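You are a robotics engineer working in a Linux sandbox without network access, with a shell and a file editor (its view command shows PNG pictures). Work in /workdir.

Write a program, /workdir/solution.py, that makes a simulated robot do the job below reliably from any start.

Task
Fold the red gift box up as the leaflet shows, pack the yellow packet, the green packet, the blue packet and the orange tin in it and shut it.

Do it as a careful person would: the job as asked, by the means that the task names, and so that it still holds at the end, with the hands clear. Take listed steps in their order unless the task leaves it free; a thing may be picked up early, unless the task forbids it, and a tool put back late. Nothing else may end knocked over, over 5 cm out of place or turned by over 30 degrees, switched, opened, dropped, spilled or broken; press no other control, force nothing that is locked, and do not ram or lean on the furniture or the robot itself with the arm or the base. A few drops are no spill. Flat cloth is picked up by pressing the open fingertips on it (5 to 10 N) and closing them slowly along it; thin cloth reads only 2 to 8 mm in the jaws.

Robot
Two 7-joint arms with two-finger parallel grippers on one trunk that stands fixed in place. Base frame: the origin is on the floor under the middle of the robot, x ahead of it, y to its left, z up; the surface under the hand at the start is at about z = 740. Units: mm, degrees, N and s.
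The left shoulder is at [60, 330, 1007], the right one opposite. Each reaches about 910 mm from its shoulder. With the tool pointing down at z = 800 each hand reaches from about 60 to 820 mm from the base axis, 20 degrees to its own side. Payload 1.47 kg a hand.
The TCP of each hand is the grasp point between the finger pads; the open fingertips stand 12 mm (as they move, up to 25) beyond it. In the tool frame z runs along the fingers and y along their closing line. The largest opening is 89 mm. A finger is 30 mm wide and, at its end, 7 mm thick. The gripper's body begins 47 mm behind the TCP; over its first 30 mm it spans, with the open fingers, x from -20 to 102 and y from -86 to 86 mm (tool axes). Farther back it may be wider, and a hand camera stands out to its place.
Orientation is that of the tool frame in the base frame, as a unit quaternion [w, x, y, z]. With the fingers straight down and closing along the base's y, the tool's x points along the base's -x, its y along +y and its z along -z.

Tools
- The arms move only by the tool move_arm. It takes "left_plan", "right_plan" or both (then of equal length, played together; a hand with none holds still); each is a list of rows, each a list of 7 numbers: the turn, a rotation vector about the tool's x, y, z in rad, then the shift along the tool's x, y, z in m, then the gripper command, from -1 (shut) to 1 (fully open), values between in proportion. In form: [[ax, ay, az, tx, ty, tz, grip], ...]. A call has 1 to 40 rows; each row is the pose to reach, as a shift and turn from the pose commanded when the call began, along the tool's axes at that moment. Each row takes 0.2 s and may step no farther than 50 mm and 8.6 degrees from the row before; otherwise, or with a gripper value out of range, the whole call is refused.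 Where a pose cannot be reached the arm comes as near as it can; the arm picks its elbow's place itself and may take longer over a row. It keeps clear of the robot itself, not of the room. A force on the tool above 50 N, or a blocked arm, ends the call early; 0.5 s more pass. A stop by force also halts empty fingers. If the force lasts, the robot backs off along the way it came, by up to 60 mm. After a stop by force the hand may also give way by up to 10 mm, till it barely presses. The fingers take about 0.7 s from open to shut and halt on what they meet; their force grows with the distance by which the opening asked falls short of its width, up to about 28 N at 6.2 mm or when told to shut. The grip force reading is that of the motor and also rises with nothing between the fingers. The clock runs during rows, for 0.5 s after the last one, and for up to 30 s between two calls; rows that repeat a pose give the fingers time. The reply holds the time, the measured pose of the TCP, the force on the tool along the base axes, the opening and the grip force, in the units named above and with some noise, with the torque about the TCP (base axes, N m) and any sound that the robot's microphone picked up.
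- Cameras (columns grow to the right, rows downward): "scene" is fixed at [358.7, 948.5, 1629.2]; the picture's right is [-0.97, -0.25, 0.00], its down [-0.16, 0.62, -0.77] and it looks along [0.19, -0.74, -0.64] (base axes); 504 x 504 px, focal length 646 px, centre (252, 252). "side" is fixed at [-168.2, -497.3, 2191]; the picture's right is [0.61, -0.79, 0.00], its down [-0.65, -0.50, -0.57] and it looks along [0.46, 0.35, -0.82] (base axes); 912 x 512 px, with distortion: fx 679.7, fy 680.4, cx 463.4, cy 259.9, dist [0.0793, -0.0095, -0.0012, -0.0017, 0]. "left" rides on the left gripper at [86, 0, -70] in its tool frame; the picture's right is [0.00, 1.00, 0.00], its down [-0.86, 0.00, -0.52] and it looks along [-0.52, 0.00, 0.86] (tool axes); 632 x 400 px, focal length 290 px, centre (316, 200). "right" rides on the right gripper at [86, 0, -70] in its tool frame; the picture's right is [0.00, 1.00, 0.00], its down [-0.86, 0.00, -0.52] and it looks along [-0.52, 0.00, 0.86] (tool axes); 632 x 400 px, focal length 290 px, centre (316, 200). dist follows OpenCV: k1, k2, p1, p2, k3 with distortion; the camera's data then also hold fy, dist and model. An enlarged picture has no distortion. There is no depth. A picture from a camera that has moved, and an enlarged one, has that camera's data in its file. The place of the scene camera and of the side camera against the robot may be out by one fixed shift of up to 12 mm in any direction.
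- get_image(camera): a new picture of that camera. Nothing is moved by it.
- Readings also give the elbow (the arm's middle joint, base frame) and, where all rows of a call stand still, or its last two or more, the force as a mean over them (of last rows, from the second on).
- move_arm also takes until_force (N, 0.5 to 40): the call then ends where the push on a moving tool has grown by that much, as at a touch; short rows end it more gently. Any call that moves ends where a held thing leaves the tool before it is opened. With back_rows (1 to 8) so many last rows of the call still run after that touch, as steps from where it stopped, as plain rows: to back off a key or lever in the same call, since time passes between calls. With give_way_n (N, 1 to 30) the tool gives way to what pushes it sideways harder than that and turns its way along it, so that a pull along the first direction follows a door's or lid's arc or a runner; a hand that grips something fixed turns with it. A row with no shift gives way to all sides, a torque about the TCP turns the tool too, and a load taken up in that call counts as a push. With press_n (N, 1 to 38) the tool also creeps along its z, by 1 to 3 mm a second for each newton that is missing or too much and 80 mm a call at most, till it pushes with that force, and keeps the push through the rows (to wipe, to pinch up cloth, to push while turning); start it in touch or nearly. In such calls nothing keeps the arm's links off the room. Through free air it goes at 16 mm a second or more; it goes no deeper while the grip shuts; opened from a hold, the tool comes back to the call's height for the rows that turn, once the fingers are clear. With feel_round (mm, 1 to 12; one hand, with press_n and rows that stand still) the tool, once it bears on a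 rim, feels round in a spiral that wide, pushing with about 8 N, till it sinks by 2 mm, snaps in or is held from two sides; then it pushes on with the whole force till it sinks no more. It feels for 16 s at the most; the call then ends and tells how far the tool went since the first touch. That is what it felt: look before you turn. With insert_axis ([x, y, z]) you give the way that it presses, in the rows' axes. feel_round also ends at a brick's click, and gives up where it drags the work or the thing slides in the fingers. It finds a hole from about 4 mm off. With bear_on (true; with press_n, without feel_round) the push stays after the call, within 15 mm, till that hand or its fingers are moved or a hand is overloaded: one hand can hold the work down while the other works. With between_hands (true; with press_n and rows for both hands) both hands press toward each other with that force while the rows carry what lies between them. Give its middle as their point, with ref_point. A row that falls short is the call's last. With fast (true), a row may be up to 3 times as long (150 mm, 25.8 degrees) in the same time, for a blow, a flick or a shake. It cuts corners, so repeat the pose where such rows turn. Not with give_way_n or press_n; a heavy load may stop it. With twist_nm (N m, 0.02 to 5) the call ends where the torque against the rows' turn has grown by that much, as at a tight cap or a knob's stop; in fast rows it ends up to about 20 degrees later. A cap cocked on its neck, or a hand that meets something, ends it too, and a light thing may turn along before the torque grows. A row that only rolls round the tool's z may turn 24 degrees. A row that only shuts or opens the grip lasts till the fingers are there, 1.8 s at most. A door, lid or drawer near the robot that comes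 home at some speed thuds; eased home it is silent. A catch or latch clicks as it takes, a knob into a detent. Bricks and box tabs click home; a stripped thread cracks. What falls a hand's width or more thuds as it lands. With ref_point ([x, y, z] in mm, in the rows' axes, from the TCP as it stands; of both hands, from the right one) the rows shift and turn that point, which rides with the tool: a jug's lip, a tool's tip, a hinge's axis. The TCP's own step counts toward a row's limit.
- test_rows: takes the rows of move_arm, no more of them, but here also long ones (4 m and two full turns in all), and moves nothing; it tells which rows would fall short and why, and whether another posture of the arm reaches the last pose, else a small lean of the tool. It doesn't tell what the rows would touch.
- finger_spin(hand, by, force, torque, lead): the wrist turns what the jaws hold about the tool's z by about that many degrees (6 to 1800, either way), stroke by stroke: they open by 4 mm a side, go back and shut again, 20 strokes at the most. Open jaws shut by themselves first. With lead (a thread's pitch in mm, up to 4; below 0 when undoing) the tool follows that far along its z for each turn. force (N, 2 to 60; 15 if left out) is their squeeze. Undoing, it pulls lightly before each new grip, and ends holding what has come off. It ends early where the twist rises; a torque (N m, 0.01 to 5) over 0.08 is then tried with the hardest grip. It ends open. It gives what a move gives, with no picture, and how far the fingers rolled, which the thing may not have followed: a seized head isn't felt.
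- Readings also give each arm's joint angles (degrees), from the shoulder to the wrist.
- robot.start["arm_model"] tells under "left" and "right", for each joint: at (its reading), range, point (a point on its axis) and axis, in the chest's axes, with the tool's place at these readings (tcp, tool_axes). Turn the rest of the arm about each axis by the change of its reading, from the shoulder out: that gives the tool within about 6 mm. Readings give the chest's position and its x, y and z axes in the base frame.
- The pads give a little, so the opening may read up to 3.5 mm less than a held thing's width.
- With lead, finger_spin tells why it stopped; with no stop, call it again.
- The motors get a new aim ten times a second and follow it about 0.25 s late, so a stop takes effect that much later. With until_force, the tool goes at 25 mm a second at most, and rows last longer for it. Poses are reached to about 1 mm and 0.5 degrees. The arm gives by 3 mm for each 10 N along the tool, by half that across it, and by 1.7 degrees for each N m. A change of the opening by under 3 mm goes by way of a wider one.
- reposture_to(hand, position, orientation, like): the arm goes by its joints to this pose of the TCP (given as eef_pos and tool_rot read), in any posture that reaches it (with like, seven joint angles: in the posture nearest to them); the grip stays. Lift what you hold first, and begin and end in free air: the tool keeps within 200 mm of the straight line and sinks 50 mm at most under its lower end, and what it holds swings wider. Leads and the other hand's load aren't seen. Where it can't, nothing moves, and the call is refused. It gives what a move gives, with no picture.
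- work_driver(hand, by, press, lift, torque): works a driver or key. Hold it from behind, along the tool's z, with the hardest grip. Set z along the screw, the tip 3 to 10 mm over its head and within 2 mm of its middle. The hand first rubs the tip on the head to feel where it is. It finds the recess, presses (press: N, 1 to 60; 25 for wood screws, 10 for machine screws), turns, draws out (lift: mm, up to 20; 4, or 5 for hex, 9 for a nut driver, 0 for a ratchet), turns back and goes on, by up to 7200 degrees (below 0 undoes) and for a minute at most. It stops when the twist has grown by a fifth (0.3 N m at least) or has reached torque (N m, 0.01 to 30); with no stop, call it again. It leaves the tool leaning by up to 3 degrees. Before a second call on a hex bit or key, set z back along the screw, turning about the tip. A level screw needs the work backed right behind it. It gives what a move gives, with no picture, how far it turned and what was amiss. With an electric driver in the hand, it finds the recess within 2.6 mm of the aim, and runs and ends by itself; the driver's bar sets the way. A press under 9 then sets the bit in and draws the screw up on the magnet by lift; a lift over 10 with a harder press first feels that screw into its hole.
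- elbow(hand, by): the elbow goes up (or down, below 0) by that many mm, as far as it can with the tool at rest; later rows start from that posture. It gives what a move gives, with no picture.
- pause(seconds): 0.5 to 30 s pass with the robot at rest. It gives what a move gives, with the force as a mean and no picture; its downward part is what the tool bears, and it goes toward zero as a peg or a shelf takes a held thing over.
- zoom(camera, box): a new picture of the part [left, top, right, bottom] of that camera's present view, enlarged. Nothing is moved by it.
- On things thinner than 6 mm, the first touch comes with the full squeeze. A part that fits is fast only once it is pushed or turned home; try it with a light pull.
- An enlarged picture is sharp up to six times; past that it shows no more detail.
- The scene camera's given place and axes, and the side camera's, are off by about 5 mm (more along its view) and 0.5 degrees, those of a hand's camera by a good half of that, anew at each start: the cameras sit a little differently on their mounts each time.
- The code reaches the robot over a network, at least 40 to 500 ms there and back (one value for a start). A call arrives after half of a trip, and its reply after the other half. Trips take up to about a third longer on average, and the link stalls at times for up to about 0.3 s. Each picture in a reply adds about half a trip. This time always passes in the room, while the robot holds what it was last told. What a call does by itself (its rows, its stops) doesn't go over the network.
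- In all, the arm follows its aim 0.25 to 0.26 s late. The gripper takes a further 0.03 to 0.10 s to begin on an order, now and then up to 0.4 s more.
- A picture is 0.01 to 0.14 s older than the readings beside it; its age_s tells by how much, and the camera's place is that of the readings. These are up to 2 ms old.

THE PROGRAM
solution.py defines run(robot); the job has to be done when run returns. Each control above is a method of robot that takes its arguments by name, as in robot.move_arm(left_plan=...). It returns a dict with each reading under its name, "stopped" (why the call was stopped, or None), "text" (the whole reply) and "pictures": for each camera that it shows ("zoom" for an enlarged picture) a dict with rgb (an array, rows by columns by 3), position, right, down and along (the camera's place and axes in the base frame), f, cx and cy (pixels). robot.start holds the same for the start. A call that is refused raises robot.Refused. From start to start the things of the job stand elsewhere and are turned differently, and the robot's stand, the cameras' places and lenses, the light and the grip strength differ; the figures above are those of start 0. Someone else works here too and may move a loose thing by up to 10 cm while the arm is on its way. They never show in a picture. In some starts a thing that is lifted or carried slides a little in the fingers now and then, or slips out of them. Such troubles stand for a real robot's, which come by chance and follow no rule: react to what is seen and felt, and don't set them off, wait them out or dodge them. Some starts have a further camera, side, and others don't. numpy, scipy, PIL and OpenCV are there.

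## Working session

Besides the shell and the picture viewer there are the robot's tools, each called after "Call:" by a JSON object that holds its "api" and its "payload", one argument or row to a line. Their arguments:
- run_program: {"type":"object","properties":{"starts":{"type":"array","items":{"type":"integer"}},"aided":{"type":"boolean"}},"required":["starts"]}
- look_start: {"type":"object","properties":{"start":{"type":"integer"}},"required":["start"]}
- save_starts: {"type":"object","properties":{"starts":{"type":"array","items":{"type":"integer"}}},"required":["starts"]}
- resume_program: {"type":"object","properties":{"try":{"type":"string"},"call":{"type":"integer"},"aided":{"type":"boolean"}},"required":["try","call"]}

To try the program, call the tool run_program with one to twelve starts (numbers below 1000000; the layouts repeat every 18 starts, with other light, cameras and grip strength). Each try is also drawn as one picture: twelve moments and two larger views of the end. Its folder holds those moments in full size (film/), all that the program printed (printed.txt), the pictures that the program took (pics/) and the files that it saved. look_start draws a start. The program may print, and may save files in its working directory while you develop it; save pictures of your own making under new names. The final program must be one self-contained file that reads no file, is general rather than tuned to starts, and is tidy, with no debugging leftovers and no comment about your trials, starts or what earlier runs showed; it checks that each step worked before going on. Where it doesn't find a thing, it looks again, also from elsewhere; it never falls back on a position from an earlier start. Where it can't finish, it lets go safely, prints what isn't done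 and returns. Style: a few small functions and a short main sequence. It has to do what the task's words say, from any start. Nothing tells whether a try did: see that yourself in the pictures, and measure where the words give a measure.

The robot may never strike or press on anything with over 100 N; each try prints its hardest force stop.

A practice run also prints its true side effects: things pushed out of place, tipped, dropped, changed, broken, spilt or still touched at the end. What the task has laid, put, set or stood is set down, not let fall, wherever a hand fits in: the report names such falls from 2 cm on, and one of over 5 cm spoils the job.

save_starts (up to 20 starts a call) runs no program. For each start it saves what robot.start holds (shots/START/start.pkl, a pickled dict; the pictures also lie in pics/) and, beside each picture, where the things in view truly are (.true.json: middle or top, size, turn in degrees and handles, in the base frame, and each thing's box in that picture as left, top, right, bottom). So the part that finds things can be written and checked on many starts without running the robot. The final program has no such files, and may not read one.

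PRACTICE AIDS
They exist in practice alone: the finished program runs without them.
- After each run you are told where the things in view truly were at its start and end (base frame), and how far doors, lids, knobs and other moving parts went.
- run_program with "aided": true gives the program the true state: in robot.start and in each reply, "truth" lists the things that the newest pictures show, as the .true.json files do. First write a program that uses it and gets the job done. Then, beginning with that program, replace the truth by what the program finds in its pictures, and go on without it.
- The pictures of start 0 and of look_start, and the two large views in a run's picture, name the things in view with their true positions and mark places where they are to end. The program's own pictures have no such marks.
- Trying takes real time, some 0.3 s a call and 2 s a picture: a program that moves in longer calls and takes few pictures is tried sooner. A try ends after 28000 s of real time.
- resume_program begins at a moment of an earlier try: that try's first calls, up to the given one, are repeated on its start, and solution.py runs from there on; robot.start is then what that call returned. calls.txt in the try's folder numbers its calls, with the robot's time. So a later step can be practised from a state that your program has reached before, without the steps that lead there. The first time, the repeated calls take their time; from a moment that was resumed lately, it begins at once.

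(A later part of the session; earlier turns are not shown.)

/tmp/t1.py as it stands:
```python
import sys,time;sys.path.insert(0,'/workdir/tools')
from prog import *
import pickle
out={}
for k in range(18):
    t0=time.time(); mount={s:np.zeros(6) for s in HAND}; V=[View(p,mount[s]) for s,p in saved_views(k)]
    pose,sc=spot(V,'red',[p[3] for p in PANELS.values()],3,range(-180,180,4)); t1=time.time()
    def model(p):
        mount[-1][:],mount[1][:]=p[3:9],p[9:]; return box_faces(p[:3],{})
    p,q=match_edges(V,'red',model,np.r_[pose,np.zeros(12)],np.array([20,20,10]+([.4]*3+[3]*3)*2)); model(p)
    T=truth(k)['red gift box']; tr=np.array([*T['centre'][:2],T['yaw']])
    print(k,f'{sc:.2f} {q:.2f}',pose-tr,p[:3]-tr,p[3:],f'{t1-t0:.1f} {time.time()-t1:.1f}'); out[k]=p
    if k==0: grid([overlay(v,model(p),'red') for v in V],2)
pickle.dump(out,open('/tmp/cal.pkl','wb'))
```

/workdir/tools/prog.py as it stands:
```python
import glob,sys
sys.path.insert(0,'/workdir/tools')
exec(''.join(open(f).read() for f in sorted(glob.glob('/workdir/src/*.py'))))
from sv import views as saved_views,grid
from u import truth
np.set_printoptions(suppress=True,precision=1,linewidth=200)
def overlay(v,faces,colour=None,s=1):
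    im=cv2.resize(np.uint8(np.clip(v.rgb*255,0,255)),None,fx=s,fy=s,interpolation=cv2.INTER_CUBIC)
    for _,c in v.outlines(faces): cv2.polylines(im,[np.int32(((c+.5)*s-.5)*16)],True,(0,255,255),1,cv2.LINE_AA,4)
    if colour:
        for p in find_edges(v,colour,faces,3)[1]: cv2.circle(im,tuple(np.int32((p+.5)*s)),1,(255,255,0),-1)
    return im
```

```bash
cd /workdir && cat src/c_look.py
```

```text
# ---------------------------------------------------------------- finding things

BLANK = [outline for _, _, _, outline in PANELS.values()]
Table = namedtuple("Table", "edge clutter")


def park(rig, side, ahead=0):
    """Takes a hand up beside the box, from where its camera sees all of it."""
    rig.lift(side, 120)
    way, here = Way(np.array([side * 180, ahead, 200]), tool(side, 270)), rig.told(side)
    if np.linalg.norm(here.tip - way.tip) > 25 or (here.rot.inv() * way.rot).magnitude() > 0.2:
        rig.travel(side, way)


def overview(rig, shift):
    views = []
    for yaw, ahead, z, back in ((0, 400, 310, 10), (180, 570, 250, -8), (270, 520, 300, 0)):
        for side in HAND:
            rig.travel(side, Way((side * 185 - 80 + shift, ahead, z), tool(side, yaw, 0, back), 89))
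        views += [rig.view(side) for side in HAND]
    return views


def calibrate(rig, views, pose):
    """Fits the flat blank and the seat of both cameras to pictures from all round."""
    def model(values):
        rig.mount[LEFT][:], rig.mount[RIGHT][:] = values[3:9], values[9:]
        return box_faces(values[:3], {})

    spread = np.array([20, 20, 10] + [0.4, 0.4, 0.4, 4, 4, 4] * 2)
    values, fit = match_edges(views, "red", model, np.r_[pose, np.zeros(12)], spread)
    model(values)
    return values[:3], fit


def find_goods(views, name, z=0):
    """The pose of a packet or of the tin in these pictures, or None."""
    pose, score = spot(views, name, [GOODS[name]], z + GOODS_HEIGHT, [0] if name == "orange" else range(0, 180, 10))
    if score < 0.45:
        return None
    model, spread = lambda values: goods_faces(name, values, z), np.array([5, 5, 8])
    pose, fit = match_edges(views, name, model, match_area(views, name, model, pose, spread), spread, (3, 3))
    return pose if fit > 0.4 else None


def map_table(views, known):
    """The table's front edge, and the cells taken by things other than the known ones."""
    bare = sum(view.from_above(view.bare(), 0) for view in views)
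    seen = sum(view.from_above(~view.dark, 0) for view in views)
    free = (bare > 0.45 * np.maximum(seen, 1)) | footprint(known, 16)
    edge = MAP_X[np.argmax(free.mean(1) > 0.5)] - 6
    free[MAP_X < edge + 20] = True
    return Table(edge, cv2.morphologyEx(np.uint8(~free), cv2.MORPH_OPEN, np.ones((3, 3))))


def survey(rig):
    """Finds the blank, the goods and the free table."""
    for shift in (0, -90, 90):
        views = overview(rig, shift)
        pose, fit = calibrate(rig, views, spot(views, "red", BLANK, 3, range(-180, 180, 5))[0])
        rig.goods = {name: find_goods(views, name) for name in GOODS}
        if fit > 0.7 and all(found is not None for found in rig.goods.values()):
            rig.table = map_table(views, box_faces(pose, {}) + goods_footprints(rig))
            return pose
    raise Failed("the blank and the goods were not all found")


def goods_footprints(rig):
    return [goods_faces(name, pose, 0)[0] for name, pose in rig.goods.items()]


def fit_box(views, pose, folds, loose):
    """The box's pose and the angles of the loose creases, from near these values; None if nothing fits."""
    def model(values):
        return box_faces(values[:3], {**folds, **dict(zip(loose, values[3:]))})

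    start = np.r_[pose, [folds.get(name, 0) for name in loose]]
    for mm, degrees in ((6, 3), (40, 15)):
        spread = np.r_[mm, mm, degrees, [18] * len(loose)]
        values, fit = match_edges(views, "red", model, match_area(views, "red", model, start, spread), spread, (6, 4, 3))
        if fit > 0.55:
            return values
    return None


def look(rig, *loose, sides=(LEFT, RIGHT), pose=None):
    """Measures the box's pose and the angles of the loose creases with these hands' cameras."""
    for ahead in (0, -70, 70):
        for side in sides:
            park(rig, side, ahead)
        rig.views = [rig.view(side) for side in sides]
        values = fit_box(rig.views, rig.box if pose is None else pose, rig.folds, loose)
        if values is not None:
            rig.folds.update(zip(loose, values[3:]))
            if pose is None:
                rig.box = values[:3]
            return values[:3]
    raise Failed("the box is not seen as it should be")


# ---------------------------------------------------------------- making room

def rectangle(left, right, front, back):
    return np.array([(left, front), (right, front), (right, back), (left, back)])


def crowding(cells, outlines, turn):
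    """For each place of the box, how much these outlines on it run into the cells or come near them."""
    nearness = np.float32(np.clip(1 - distance_to(cells) / 24, 0, 1) ** 3)
    return cv2.filter2D(nearness, -1, stamp(outlines, turn, 400), borderType=cv2.BORDER_REPLICATE)


def route(rig, pose, outlines, finger_room, nearest_x):
    """Poses that lead the box, clear of other things, to a roomy place with its lid away from the robot."""
    clutter, goods = rig.table.clutter, footprint(goods_footprints(rig), 0)
    x, y = np.meshgrid(MAP_X, MAP_Y, indexing="ij")
    turns = pose[2] + wrap(-90 - pose[2]) * np.clip(np.linspace(-0.2, 1.3, 31), 0, 1)
    steps = np.array([(i, j) for i in range(-4, 5) for j in range(-4, 5)])
    cost, choices = np.where(np.hypot(x - pose[0], y - pose[1]) < CELL, 0, np.inf).astype(np.float32), []
    for turn in turns[1:]:
        options = np.array([np.roll(cost, step, (0, 1)) + 0.3 * int(step @ step) for step in steps])
        choices.append(options.argmin(0))
        cost = options.min(0) + 4 * crowding(clutter, outlines, turn) + 2 * crowding(goods, outlines, turn)
        cost[x < rig.table.edge + 80] += 300
    cost += 8 * crowding(goods | clutter, outlines + finger_room, -90) + crowding(clutter, [rectangle(0, 300, -120, 130)], -90)
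    cost += 1.5 * abs(x - nearest_x) + 1000 * (x < nearest_x - CELL) + ((y - 110) / 12) ** 2
    cell, poses = np.array(np.unravel_index(cost.argmin(), cost.shape)), []
    for turn, choice in zip(turns[:0:-1], choices[::-1]):
        poses.append([MAP_X[cell[0]], MAP_Y[cell[1]], turn])
        cell = cell - steps[choice[tuple(cell)]]
    return np.array(poses[::-1])


def carried(rig, way, start, end):
    """Where a waypoint gets to when it rides on a thing that slides from one pose to another."""
    tip = from_base(rig.box, to_base(end, from_base(start, to_base(rig.box, way.tip))))
    return Way(tip, spin(EZ, end[2] - start[2]) * way.rot)


def drag(rig, pose, poses):
    """Slides the flat blank through these poses under the fingertips of both hands.
    The farther apart they press, the less they slip."""
    def room(pair):
        left, right = (np.array([to_base(p, spot) for p in (pose, *poses)]) for spot in pair)
        reach = max(np.hypot(left[:, 0] - 60, left[:, 1] - 330).max(), np.hypot(right[:, 0] - 60, right[:, 1] + 330).max())
        inside = min(left[:, 0].min(), right[:, 0].min()) - rig.table.edge
        return min((left - right)[:, 1].min() - 140, inside - 25, 700 - reach, 0) + 0.1 * np.linalg.norm(left[0] - right[0])

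    spots = [(side * x, y, 3) for side in HAND for x, y in ((65, -148), (127, -92), (127, 0), (127, 92), (115, 195))]
    rig.box = np.array([*pose[:2], -90 - (poses[-1][2] - pose[2]) / 2])
    down = {side: Way(from_base(rig.box, to_base(pose, spot)), tool(side, 270, 5), 0)
            for side, spot in zip(HAND, max(permutations(spots, 2), key=room))}
    rig.move({side: [way._replace(tip=way.tip + h * EZ) for h in (100, 12)] for side, way in down.items()})
    rig.move({side: [way._replace(tip=way.tip - 2 * EZ)] for side, way in down.items()}, speed=20)
    rig.move({side: [carried(rig, way._replace(tip=rig.told(side).tip), pose, end) for end in poses] for side, way in down.items()},
             speed=45, turn=15, press_n=7)
    rig.move({side: [Way(rig.told(side).tip + h * EZ) for h in (10, 20, 130)] for side in HAND}, speed=60)
    rig.box = np.array([*poses[-1][:2], -90])


def square_blank(rig, pose):
    """Turns and shifts the blank till it lies wholly on the table, within reach, with room round it."""
    finger_room = [rectangle(-185, 185, -25, 25), rectangle(-10, 50, -215, 0)]
    nearest_x = max(rig.table.edge + 205, 450)
    for _ in range(9):
        rig.box = np.array([*pose[:2], -90])
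        pose = look(rig, pose=pose)
        poses = route(rig, pose, BLANK, finger_room, nearest_x)
        if np.linalg.norm(poses[-1][:2] - pose[:2]) < 10 and abs(wrap(pose[2] + 90)) < 3:
            rig.box = np.array([*pose[:2], wrap(pose[2])])
            return
        poses = poses[abs(poses[:, 2] - pose[2]) < 42]
        drag(rig, pose, poses)
        pose = poses[-1]
    raise Failed("the blank could not be laid straight")
```

```bash
cd /workdir && cat src/d_tray.py dev/trace.py dev/t1.py tools/build.sh
```

```text
# ---------------------------------------------------------------- folding the tray

def until(done, act, what, tries=3):
    """Repeats an action till its check passes."""
    for _ in range(tries):
        if done():
            return
        act()
    if not done():
        raise Failed(what)


def bear_down(rig, side, force):
    """Keeps pressing down with this force, and takes out any sideways pull."""
    for share in (0.5, 1, 1):
        pull = rig.force(side) * [1, 1, 0]
        rig.go(side, *[Way(rig.told(side).tip + GIVE * pull)] * 4, press_n=share * force, bear_on=True)


def hold_floor(rig, side, x=55, y=0, out=8, back=6, force=27):
    """Pins the floor to the table with shut fingertips; the other hand then looks where the box is."""
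    for _ in range(3):
        park(rig, side)
        rig.go(side, Way((side * x, y, 100), tool(side, 270, out, back), 0), Way((side * x, y, 14)))
        rig.go(side, Way((side * x, y, -5)), speed=15, until_force=3)
        if rig.at(side).tip[2] < 10:
            bear_down(rig, side, force)
        look(rig, sides=[-side])
        if np.linalg.norm(rig.at(side).tip - (side * x, y, 3)) < 10 and rig.force(side)[2] > force / 2:
            return
    raise Failed("the box could not be held down")


def let_go(rig, *loose):
    """Takes both hands off the box and measures it."""
    for side in HAND:
        park(rig, side)
    look(rig, *loose)


def prise(rig, side, origin, out, edge, yaw, top, push, roll):
    """Bends a flat panel up by the friction of a finger pad that is pushed against its cut edge.
    edge(angle) is that edge's distance along out from the origin, and its height."""
    def pad(distance, z, lean=0):
        rot = spin(np.cross(out, EZ), lean - 3.6) * tool(side, yaw)
        return Way(origin + out * distance + EZ * z - jaw_axis(rot, out) * 85 / 2, rot, 85)

    def raised(angle, preload):
        (c, s), (distance, z) = cs(angle), edge(angle)
        return pad(distance - preload * c, max(-3, z - 1.5 - 0.7 * preload * s), roll * angle)

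    def load(angle):
        c, s = cs(angle)
        return rig.force(side) @ (c * out + s * EZ)

    rim = edge(0)[0]
    for height in (100, 40, 40, 40):
        rig.lift(side, height)
        rig.go(side, pad(rim + 8, height), pad(rim + 8, 24))
        rig.go(side, pad(rim + 8, -5), speed=20, until_force=2)
        if rig.at(side).tip[2] > 10:
            return False
        preload = 8
        rig.go(side, pad(rim + 6, -3), pad(rim - preload, -3), speed=25)
        for _ in range(3):
            if abs(load(0) - push) > 2:
                preload += np.clip((push - load(0)) / 1.1, -3, 5)
                rig.go(side, pad(rim - preload, -3), speed=25)
        rig.go(side, *[raised(angle, preload) for angle in range(4, 21, 4)], speed=25)
        if load(14) > 3:
            preload += np.clip((push - 1 - load(14)) / 1.1, -2, 4)
            rig.go(side, *[raised(angle, preload) for angle in range(20, top + 1, 5)], speed=25)
        if load(top) > 2.5:
            rig.go(side, *[raised(angle, 0) for angle in range(top - 5, 14, -10)], pad(rim + 8, edge(15)[1] - 5), speed=60)
            return True
    return False


def fold_side(rig, side):
    """Folds a side well past upright, since it springs back, while the other hand holds the floor."""
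    out, crease, rot = side * EX, side * 101.5 * EX, tool(side, 180, 3)

    def pushing(angle, lead):
        (c, s), gap = cs(angle), np.interp(angle, [60, 110], [85, 35])
        overlap = np.interp(angle, [15, 90], [8, 10])
        radius, sink = (49, overlap) if angle <= 90 else (49 - overlap, 0)
        pad = crease + out * (radius * c + 1.5 * s - lead) + EZ * max(1, 1.5 + radius * s - 1.5 * c - sink)
        return Way(pad - jaw_axis(rot, out) * gap / 2, rot, gap)

    hold_floor(rig, -side)
    if rig.folds.get(("side", side), 0) > 12:
        rig.go(side, pushing(10, -8)._replace(tip=pushing(10, -8).tip + 100 * EZ))
    elif not prise(rig, side, crease, out, lambda a: (49 * cs(a)[0], 1.5 + 49 * cs(a)[1]), 180, 45, 12.5, 0.2):
        return let_go(rig, ("side", side))
    angles = [*range(15, 60, 5), *range(60, 141, 10)]
    rig.go(side, pushing(10, -8), *[pushing(a, np.interp(a, [15, 50], [4, 1])) for a in angles], speed=50)
    rig.pause(12)
    rig.go(side, *[pushing(a, -2) for a in range(130, 59, -10)], speed=80)
    rig.folds["side", side] = 80
    let_go(rig, ("side", side))


def sweep_ear(rig, side, end):
    """Sweeps an ear of an upright side inward with shut fingers; end is -1 for the front, +1 for the back."""
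    def pushing(angle, away=0, z=24):
        (c, s), offset = cs(angle), 16.5 + away
        return Way((side * (103 - 40 * s + offset * c), end * (66 + 40 * c + offset * s), z), tool(side, 270), 0)

    rig.go(side, pushing(0, 14, 100), pushing(0, 14))
    rig.go(side, *[pushing(a) for a in (*range(0, 91, 15), 100, 112, 125, 137, 150)], speed=60)
    rig.pause(4)
    rig.go(side, *[pushing(a) for a in range(150, 59, -15)], speed=80)
    if end < 0:
        rig.go(side, pushing(20), Way((side * 135, -70, 30)), Way((side * 132, -40, 30)))
        rig.go(side, Way((side * 116, -40, 30)), Way((side * 132, -40, 30)), speed=30)
    rig.lift(side)


def fold_front_ear(rig, side):
    hold_floor(rig, -side)
    sweep_ear(rig, side, -1)
    rig.folds["front ear", side] = 85
    let_go(rig, ("front ear", side), ("side", side))


def front_strip(front, ridge, inner, along, outside):
    """(Y, Z) of a point along the inner wall and off its middle plane, at these angles of the three creases."""
    point, total = np.array([-69, 1.5]), 0
    for angle, length in ((front, 49), (ridge, 7), (inner, along)):
        total += angle
        c, s = cs(total)
        point = point + length * np.array([-c, s])
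    return point - outside * np.array([s, c])


def roll_front(rig):
    """Raises the front wall and rolls the inner wall over the ears, between the right hand's fingers."""
    def rolling(front, ridge, inner, back, gap=None, slack=0, outside=5.5):
        rot = tool(RIGHT, 270, 0, back)
        jaw = jaw_axis(rot, EY)
        pad = np.array([25, *front_strip(front, ridge, inner, 34, outside)]) - 3.5 * jaw + 3.5 * rot.apply(EZ)
        gap = (pad[1] + 70.5) / jaw[1] + slack if gap is None else gap
        return Way(pad - jaw * gap / 2, rot, gap)

    hold_floor(rig, LEFT, 62, 25, 10, 18, 30)
    if not prise(rig, RIGHT, 15 * EX, -EY, lambda a: front_strip(0, 0.52 * a, 0.48 * a, 46.5, 0) * [-1, 1], 270, 80, 11, 0.3):
        return False
    rig.lift(RIGHT, 60)
    rig.go(RIGHT, Way((25, -195, 60), tool(RIGHT, 270), 0), Way((25, -190, 10), tool(RIGHT, 270, 0, -20)))
    curls = {a: np.interp(a, [0, 15, 90], [14, 25, 30]) for a in range(0, 41, 10)}
    rig.go(RIGHT, *[rolling(a, curl, curl, -20, 0, outside=12 - 0.1625 * a) for a, curl in curls.items()],
           *[rolling(a, 30, 30, -20, gap) for a, gap in ((50, 10), (60, 25), (70, 40), (83, 55))], speed=50)
    rig.go(RIGHT, *[rolling(*pose, slack=slack) for *pose, slack in (
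        (84, 38, 38, -20, 21), (84, 46, 45, -20, 19), (84, 53, 52, -20, 15), (85, 58, 56, -20, 9),
        (87, 64, 61, -17, 1), (89, 71, 67, -14, 0))], speed=40)
    rig.go(RIGHT, rolling(90, 78, 75, -8), rolling(90, 85, 82, -4), rolling(90, 90, 90, 0, outside=5), speed=30)
    rig.go(RIGHT, Way(gap=8), STAY, STAY)
    return True


def press_ridge(rig, places, out, force):
    """Presses the top of the front wall with the shut fingers of each hand in {side: distance from the middle}."""
    for side, x in places.items():
        rig.lift(side, 90)
        rig.go(side, Way((side * x, -64.5, 90), tool(side, 270, out), 0), Way((side * x, -64.5, 66)))
        rig.go(side, Way((side * x, -64.5, 45)), speed=15, until_force=3)
    for share in (0.4, 0.7, 1, 1):
        rig.move({s: [Way(rig.told(s).tip + GIVE * (rig.force(s) - share * force * EZ)), STAY] for s in places}, speed=20)
    rig.move({side: [Way(rig.told(side).tip + 45 * EZ)] for side in places}, speed=40)


def lock_front(rig):
    """Makes the double front wall and presses its tabs into the slots."""
    if roll_front(rig):
        press_ridge(rig, {LEFT: 72}, 22, 36)
        rig.go(RIGHT, Way(gap=30))
        rig.folds.update({"front": 90, "ridge": 85, "inner": 95})
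        rig.folds.update({(name, side): 89 for name in ("side", "front ear") for side in HAND})
    let_go(rig, "front")
    if rig.folds["front"] > 75:
        press_ridge(rig, {LEFT: 62, RIGHT: 62}, 14, 36)
        let_go(rig, "front")


def grip_wall(rig, side):
    """Pinches the double front wall, with the wrist leaning out of the other hand's way."""
    rot, grip = tool(side, 270, 35), np.array([side * 25, -65.5, 24])
    for _ in range(3):
        park(rig, side)
        rig.go(side, Way(grip - 90 * rot.apply(EZ), rot, 40), Way(grip))
        rig.go(side, Way(gap=0), STAY, STAY)
        if 6 < rig.gap(side) < 16:
            return
        back_out(rig, side)
        let_go(rig)
    raise Failed("the front wall could not be gripped")


def back_out(rig, side, gap=36, distance=70):
    """Opens the fingers and draws them back along their length."""
    rig.go(side, Way(gap=gap), STAY)
    here = rig.told(side)
    rig.go(side, Way(here.tip - distance * here.rot.apply(EZ)))


def slide(rig, outlines):
    """Slides the tray, held by its wall in the right hand, near to the robot."""
    poses = route(rig, rig.box, outlines, [], max(rig.table.edge + 90, 420))
    rig.go(RIGHT, *[carried(rig, rig.told(RIGHT), rig.box, pose) for pose in poses[2::3]], speed=60, turn=20)
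    rig.box = poses[-1]


def fold_back_ear(rig, side):
    grip_wall(rig, -side)
    if side == LEFT:
        slide(rig, [PANELS[name][3] for name in ("floor", "back", "lid", "flap", ("wing", LEFT), ("wing", RIGHT))])
    look(rig, sides=[side])
    sweep_ear(rig, side, 1)
    back_out(rig, -side)
    rig.folds["back ear", side] = 85
    let_go(rig, ("back ear", side))


def fold_each(rig, name, act, least):
    """Folds the left and the right one of a pair of panels until each stays at the least angle."""
    for side in HAND:
        until(lambda: rig.folds.get((name, side), 0) > least, lambda: act(rig, side), f"the {HAND[side]} {name} does not stay folded")


def fold_tray(rig):
    fold_each(rig, "side", fold_side, 70)
    fold_each(rig, "front ear", fold_front_ear, 68)
    until(lambda: rig.folds.get("front", 0) > 80 and rig.clicks > 0, lambda: lock_front(rig), "the front wall is not locked")
    fold_each(rig, "back ear", fold_back_ear, 68)

# ---- dev tracing
import sys as _sys,pickle as _pk
_LOG=open('log.txt','w'); _T={}; _N=[0]
np.set_printoptions(suppress=True,precision=1,linewidth=250)
def log(*a): print(*a,file=_LOG,flush=True)
_f=lambda v:'('+' '.join(f'{x:.0f}' for x in v)+')'
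_g=lambda v:'('+' '.join(f'{x:.1f}' for x in v)+')'
_AB={'front':'front wall','ridge':'wall top','inner':'inner wall','back':'back wall','flap':'lid flap','wing':'lid wing'}
def _tn(n): return _AB.get(n,n) if isinstance(n,str) else HAND[n[1]]+' '+_AB.get(n[0],n[0])
def _who():
    f=_sys._getframe(2); n=[]
    while f and len(n)<2:
        if f.f_code.co_name not in ('move','go','call','_call','lift','<lambda>','until','travel','pause','_move','_look'): n.append(f.f_code.co_name+(':%d'%f.f_lineno if not n else ''))
        f=f.f_back
    return '<'.join(n)
_oc=Rig.call
def _call(s,name,**a):
    _N[0]+=1
    try: r=_oc(s,name,**a)
    except s.robot.Refused as e:
        log(f'!! #{_N[0]} refused',name,e,_who()); raise
    for t in r.get('truth',[]): _T[t['name'].replace('red gift box ','')]=t
    s._seen={t['name'].replace('red gift box ','') for t in r.get('truth',[])}
    if name in('move_arm','reposture_to','pause'):
        odd=[l for l in r['text'].split('\n') if not l.startswith(('time','left_','right_','chest','left joints','right joints','stops so far','truth')) and 'as much as was asked' not in l]
        if odd: log(f'!! #{_N[0]}',_who(),' / '.join(l[:170] for l in odd))
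    return r
Rig.call=_call
_om=Rig.move; _last={}
def _angles(s,full=False):
    out=[]
    for n,t in _T.items():
        if 'now' in t and n in s._seen and (abs(t['now']-_last.get(n,0))>1.5 or full and abs(t['now'])>1.5):
            out.append(''.join(w[0] for w in n.split()).upper()+f"={t['now']:.0f}"); _last[n]=t['now']
    return ' '.join(out)
def _err(pose):
    b=_T.get('red gift box')
    return _g([*from_base(pose,b['centre'])[:2],wrap(b['yaw']-pose[2])])+(f" tilt{b['tilt']}" if b.get('tilt') else '') if b else ''
def _move(s,paths,**k):
    r=_om(s,paths,**k)
    log(f"  #{_N[0]} t{s.reading['time']:.0f} {_who()}",*[f"{HAND[h][0]}{_f(s.at(h).tip)}F{_f(s.force(h))}g{s.gap(h):.0f}" for h in HAND if h in paths or np.linalg.norm(s.force(h))>3],_angles(s),'box',_err(s.box),'touch' if r else '')
    return r
Rig.move=_move
_ol=look; _ome=match_edges; _q=[0]
def match_edges(*a,**k):
    r=_ome(*a,**k); _q[0]=r[1]; return r
def look(rig,*loose,**k):
    before=(rig.box.copy(),dict(rig.folds))
    try: p=_ol(rig,*loose,**k)
    finally: _pk.dump(([(v.picture,v.mount) for v in rig.views],before,loose,dict(_T)),open(f'look{_N[0]:03d}.pkl','wb'))
    log(f"LOOK #{_N[0]} t{rig.reading['time']:.0f} {_who()} at {_f(p)} q={_q[0]:.2f} err",_err(p),*[f"{_tn(n)}={rig.folds[n]:.0f}/{_T.get(_tn(n),{}).get('now',-99):.0f}" for n in loose],'|',_angles(rig,True))
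    return p

def run(robot):
    rig=Rig(robot)
    try:
        pose=survey(rig); log('SURVEY',_err(pose),rig.table.edge,rig.mount,rig.goods)
        square_blank(rig,pose); fold_tray(rig); log('DONE')
    except Failed as e: log('FAILED',e)
#!/bin/sh
cd /workdir; cat src/*.py "$@" > solution.py; python -c "import ast;ast.parse(open('solution.py').read())"
```

```bash
cd /workdir; cat exp/e19.py; cat tools/xlib.py
```

```text
def run(robot):
    b=Bot(robot); b.log('start'); up(b,1); up(b,-1)
    fresh(b,1,(100,-65,130),270,35,gap=40); grab_wall(b,1)
    lift_lid(b,-1); deep2(b,-1,40); b.go(left=[DP(-1,40,58,22),DP(-1,40,68,24)],v=80); b.log('upright'); back_out(b,1); b.log('free'); sweep3(b,1)
    take_over(b,1,45,21); back_out(b,-1,36,40); b.go(left=[(b.tip('left',True)+[-110,0,10],)]); b.log('left off')
    sweep3(b,-1); take_over(b,-1,40,-15); back_out(b,1,36,40); b.go(right=[(b.tip('right',True)+[110,0,10],)]); b.log('right off')
    b.go(left=[G(-1,40,56,22,3,out=8),G(-1,40,46,20,8,out=8)],v=80); b.log('rest'); b.setbox()
    fresh(b,1,(100,-65,130),270,35,gap=40); grab_wall(b,1); twist2(b,-1,40)
    b.go(left=[((-170,0,200),)]); back_out(b,1); b.go(right=[((170,0,200),)]); look(b,(0,100,80),110); b.log('step 8 done')
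    b.setbox(); fresh(b,-1,(-100,100,220),270,15); close3(b,-1); b.go(left=[((-250,-60,200),)],right=[((200,-60,200),)]); b.note(b.robot.pause(seconds=30)); b.go(left=[(None,)]); b.zoom('side',(0,0,40),60); b.zoom('scene',(0,0,40),60); b.log('end')
import numpy as np
from scipy.spatial.transform import Rotation as R
TABLE=740.0
np.set_printoptions(suppress=True,precision=1)
import builtins
_LOG=open('log.txt','w'); _J=open('j.txt','w')
def print(*a): builtins.print(*a,file=_LOG,flush=True)
def unit(v):
    v=np.asarray(v,float); return v/np.linalg.norm(v)
def tip_len(gap):
    return -29.9+55*np.sqrt(1-((gap/2-9)/55)**2)
def ori(yaw=0,lean=(0,0)):
    """box-frame orientation; yaw 0: camera toward -Y, jaws along X; lean: degrees by which the wrist leans toward +X,+Y"""
    base=R.from_matrix(np.array([[0,-1,0],[-1,0,0],[0,0,-1]]).T)
    return R.from_rotvec(np.radians([-lean[1],lean[0],0]))*R.from_euler('z',yaw,degrees=True)*base
class Bot:
    def __init__(s,robot):
        s.robot=robot; s.r=robot.start; s.cmd={}; s.gap={}; s.T={}
        for h in ('left','right'):
            s.sync(h); s.gap[h]=float(np.clip(s.r[h+'_finger_gap'],0,89))
            if s.gap[h]<4: s.gap[h]=0
        s.note(s.r); s.cams=dict(robot.start.get('pictures') or {})
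        for c in ('scene','side'):
            if c not in s.cams: s.cams[c]=s.pic(c)
        s.setbox()
    def note(s,r):
        s.r={**s.r,**r}; s.seen=set()
        if 'left_eef_pos' in r: builtins.print(*[np.round(v,3).tolist() for v in [r['time']]+[r[h+k] for h in ('left','right') for k in ('_joint angles','_eef_pos','_tool_rot')]],file=_J,flush=True)
        for t in r.get('truth',[]):
            n=t['name'].replace('red gift box ',''); s.T[n]=t; s.seen.add(n)
    def setbox(s):
        b=s.T['red gift box']; s.O=np.array([b['centre'][0],b['centre'][1],TABLE]); s.B=R.from_euler('z',b['yaw'],degrees=True)
    def meas(s,h):
        q=s.r[h+'_tool_rot']; return np.array(s.r[h+'_eef_pos']),R.from_quat([q[1],q[2],q[3],q[0]])
    def sync(s,h,k=.6):
        p,r=s.meas(h); f=r.inv().apply(s.r[h+'_force'])
        s.cmd[h]=(p-r.apply(f*k),r)
    def tip(s,h,cmd=False):
        p,r=s.cmd[h] if cmd else s.meas(h)
        return s.B.inv().apply(p+r.apply([0,0,tip_len(s.gap[h] if cmd else s.r[h+'_finger_gap'])])-s.O)
    def rot(s,h): return s.B.inv()*s.cmd[h][1]
    def force(s,h): return s.B.inv().apply(s.r[h+'_force'])
    def go(s,left=None,right=None,v=150,w=35,depth=0,**kw):
        """each: list of (tip, rot or None, gap or None) in the box frame"""
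        P={h:p for h,p in (('left',left),('right',right)) if p}
        n=max(len(p) for p in P.values())
        cur={h:(s.tip(h,True),s.rot(h),s.gap[h]) for h in P}; out={h:[] for h in P}; ends=[]
        for i in range(n):
            nxt={};k=1
            for h,p in P.items():
                a=cur[h]; q=list(p[min(i,len(p)-1)])+[None,None]
                b=(a[0] if q[0] is None else np.array(q[0],float),a[1] if q[1] is None else q[1],a[2] if q[2] is None else q[2]); nxt[h]=b
                k=max(k,np.linalg.norm(b[0]-a[0])/(v*.2),np.degrees((a[1].inv()*b[1]).magnitude())/(w*.2),abs(b[2]-a[2])/22)
            k=int(np.ceil(k-1e-6))
            for h in P:
                a,b=cur[h],nxt[h]; rv=(a[1].inv()*b[1]).as_rotvec()
                for j in range(1,k+1):
                    t=j/k; r=s.B*a[1]*R.from_rotvec(rv*t); g=a[2]+(b[2]-a[2])*t
                    out[h].append((s.O+s.B.apply(a[0]+(b[0]-a[0])*t)-r.apply([0,0,tip_len(g)]),r,g))
            cur=nxt; ends.append(len(out[h]))
        N=len(next(iter(out.values())))
        for i in range(0,N,40):
            args={}
            for h in P:
                p0,r0=s.cmd[h]
                args[h+'_plan']=[[*(r0.inv()*r).as_rotvec(),*(r0.inv().apply(p-p0)/1000),float(np.clip(g/44.5-1,-1,1))] for p,r,g in out[h][i:i+40]]
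            s.note(s.robot.move_arm(**args,**kw))
            odd=[l for l in s.r['text'].split('\n') if not l.startswith(('time','left_','right_','chest','left joints','right joints','stops so far','truth'))]
            if odd: print('   !',' / '.join(l[:150] for l in odd if 'as much as was asked' not in l) or 'touch')
            for h in P:
                p,r,g=out[h][i:i+40][-1]; s.gap[h]=g
                if s.r['stopped'] or 'press_n' in kw or 'give_way_n' in kw or any('reach' in l or 'short' in l for l in odd): s.sync(h,0 if 'now the measured' in (s.r['stopped'] or '') else .6)
                else:
                    s.cmd[h]=(p,r); e=np.linalg.norm(s.meas(h)[0]-p)
                    if e>4.5 and np.linalg.norm(s.r[h+'_force'])<1.8: print('   resync',h,s.B.inv().apply(s.meas(h)[0]-p)); s.sync(h)
            if s.r['stopped']:
                if 'left the tool' in s.r['stopped'] and depth<3 and 'until_force' not in kw:
                    rest={h:[P[h][-1]] for h in P}
                    row=int(s.r['stopped'].split()[3])+i
                    k=next((j for j,e in enumerate(ends) if e>=row),n-1)
                    rest={h:P[h][min(k,len(P[h])-1):] for h in P}
                    return s.go(**rest,v=v,w=w,depth=depth+1,**kw)
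                break
        return s.r
    def pic(s,c): s.note(s.robot.get_image(camera=c)); return s.r['pictures'][c]
    def zoom(s,c,P,half=70):
        cam=s.cams[c]; d=s.O+s.B.apply(P)-cam['position']; z=d@cam['along']
        u,v=cam['cx']+cam['f']*(d@cam['right'])/z,cam['cy']+cam['f']*(d@cam['down'])/z
        k=1.78 if c=='side' else 1
        s.note(s.robot.zoom(camera=c,box=[int(u-half*k),int(v-half),int(u+half*k),int(v+half)]))
    def log(s,tag,hands=('left','right')):
        ab=lambda n:''.join(w[0] for w in n.split()).upper()
        f=lambda v:'('+' '.join(f'{x:.1f}' for x in v)+')'
        b=s.T['red gift box']
        print(f"{tag} t={s.r['time']:.0f}",*[f"{h[0]}:{f(s.tip(h))} F{f(s.force(h))} g{s.r[h+'_finger_gap']:.0f}" for h in hands],
          '|',*[f"{ab(n)}={t['now']:.0f}" for n,t in s.T.items() if 'now' in t and n in s.seen and abs(t['now'])>0.6],
          '| box',f(s.B.inv().apply(np.array(b['centre'])-s.O)),b['yaw'],b.get('tilt'))
def camzoom(b,h,P,half):
    p,r=b.meas(h); c=p+r.apply([86,0,-70]); d=b.O+b.B.apply(P)-c
    z=d@r.apply([-.518,0,.855]); u=316+290*(d@r.apply([0,1,0]))/z; v=200+290*(d@r.apply([-.855,0,-.518]))/z
    print('zoom at',round(u),round(v),'dist',round(z))
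    u=np.clip(u,half*1.58,632-half*1.58); v=np.clip(v,half,400-half)
    b.note(b.robot.zoom(camera=h,box=[int(u-half*1.58),int(v-half),int(u+half*1.58),int(v+half)]))
```

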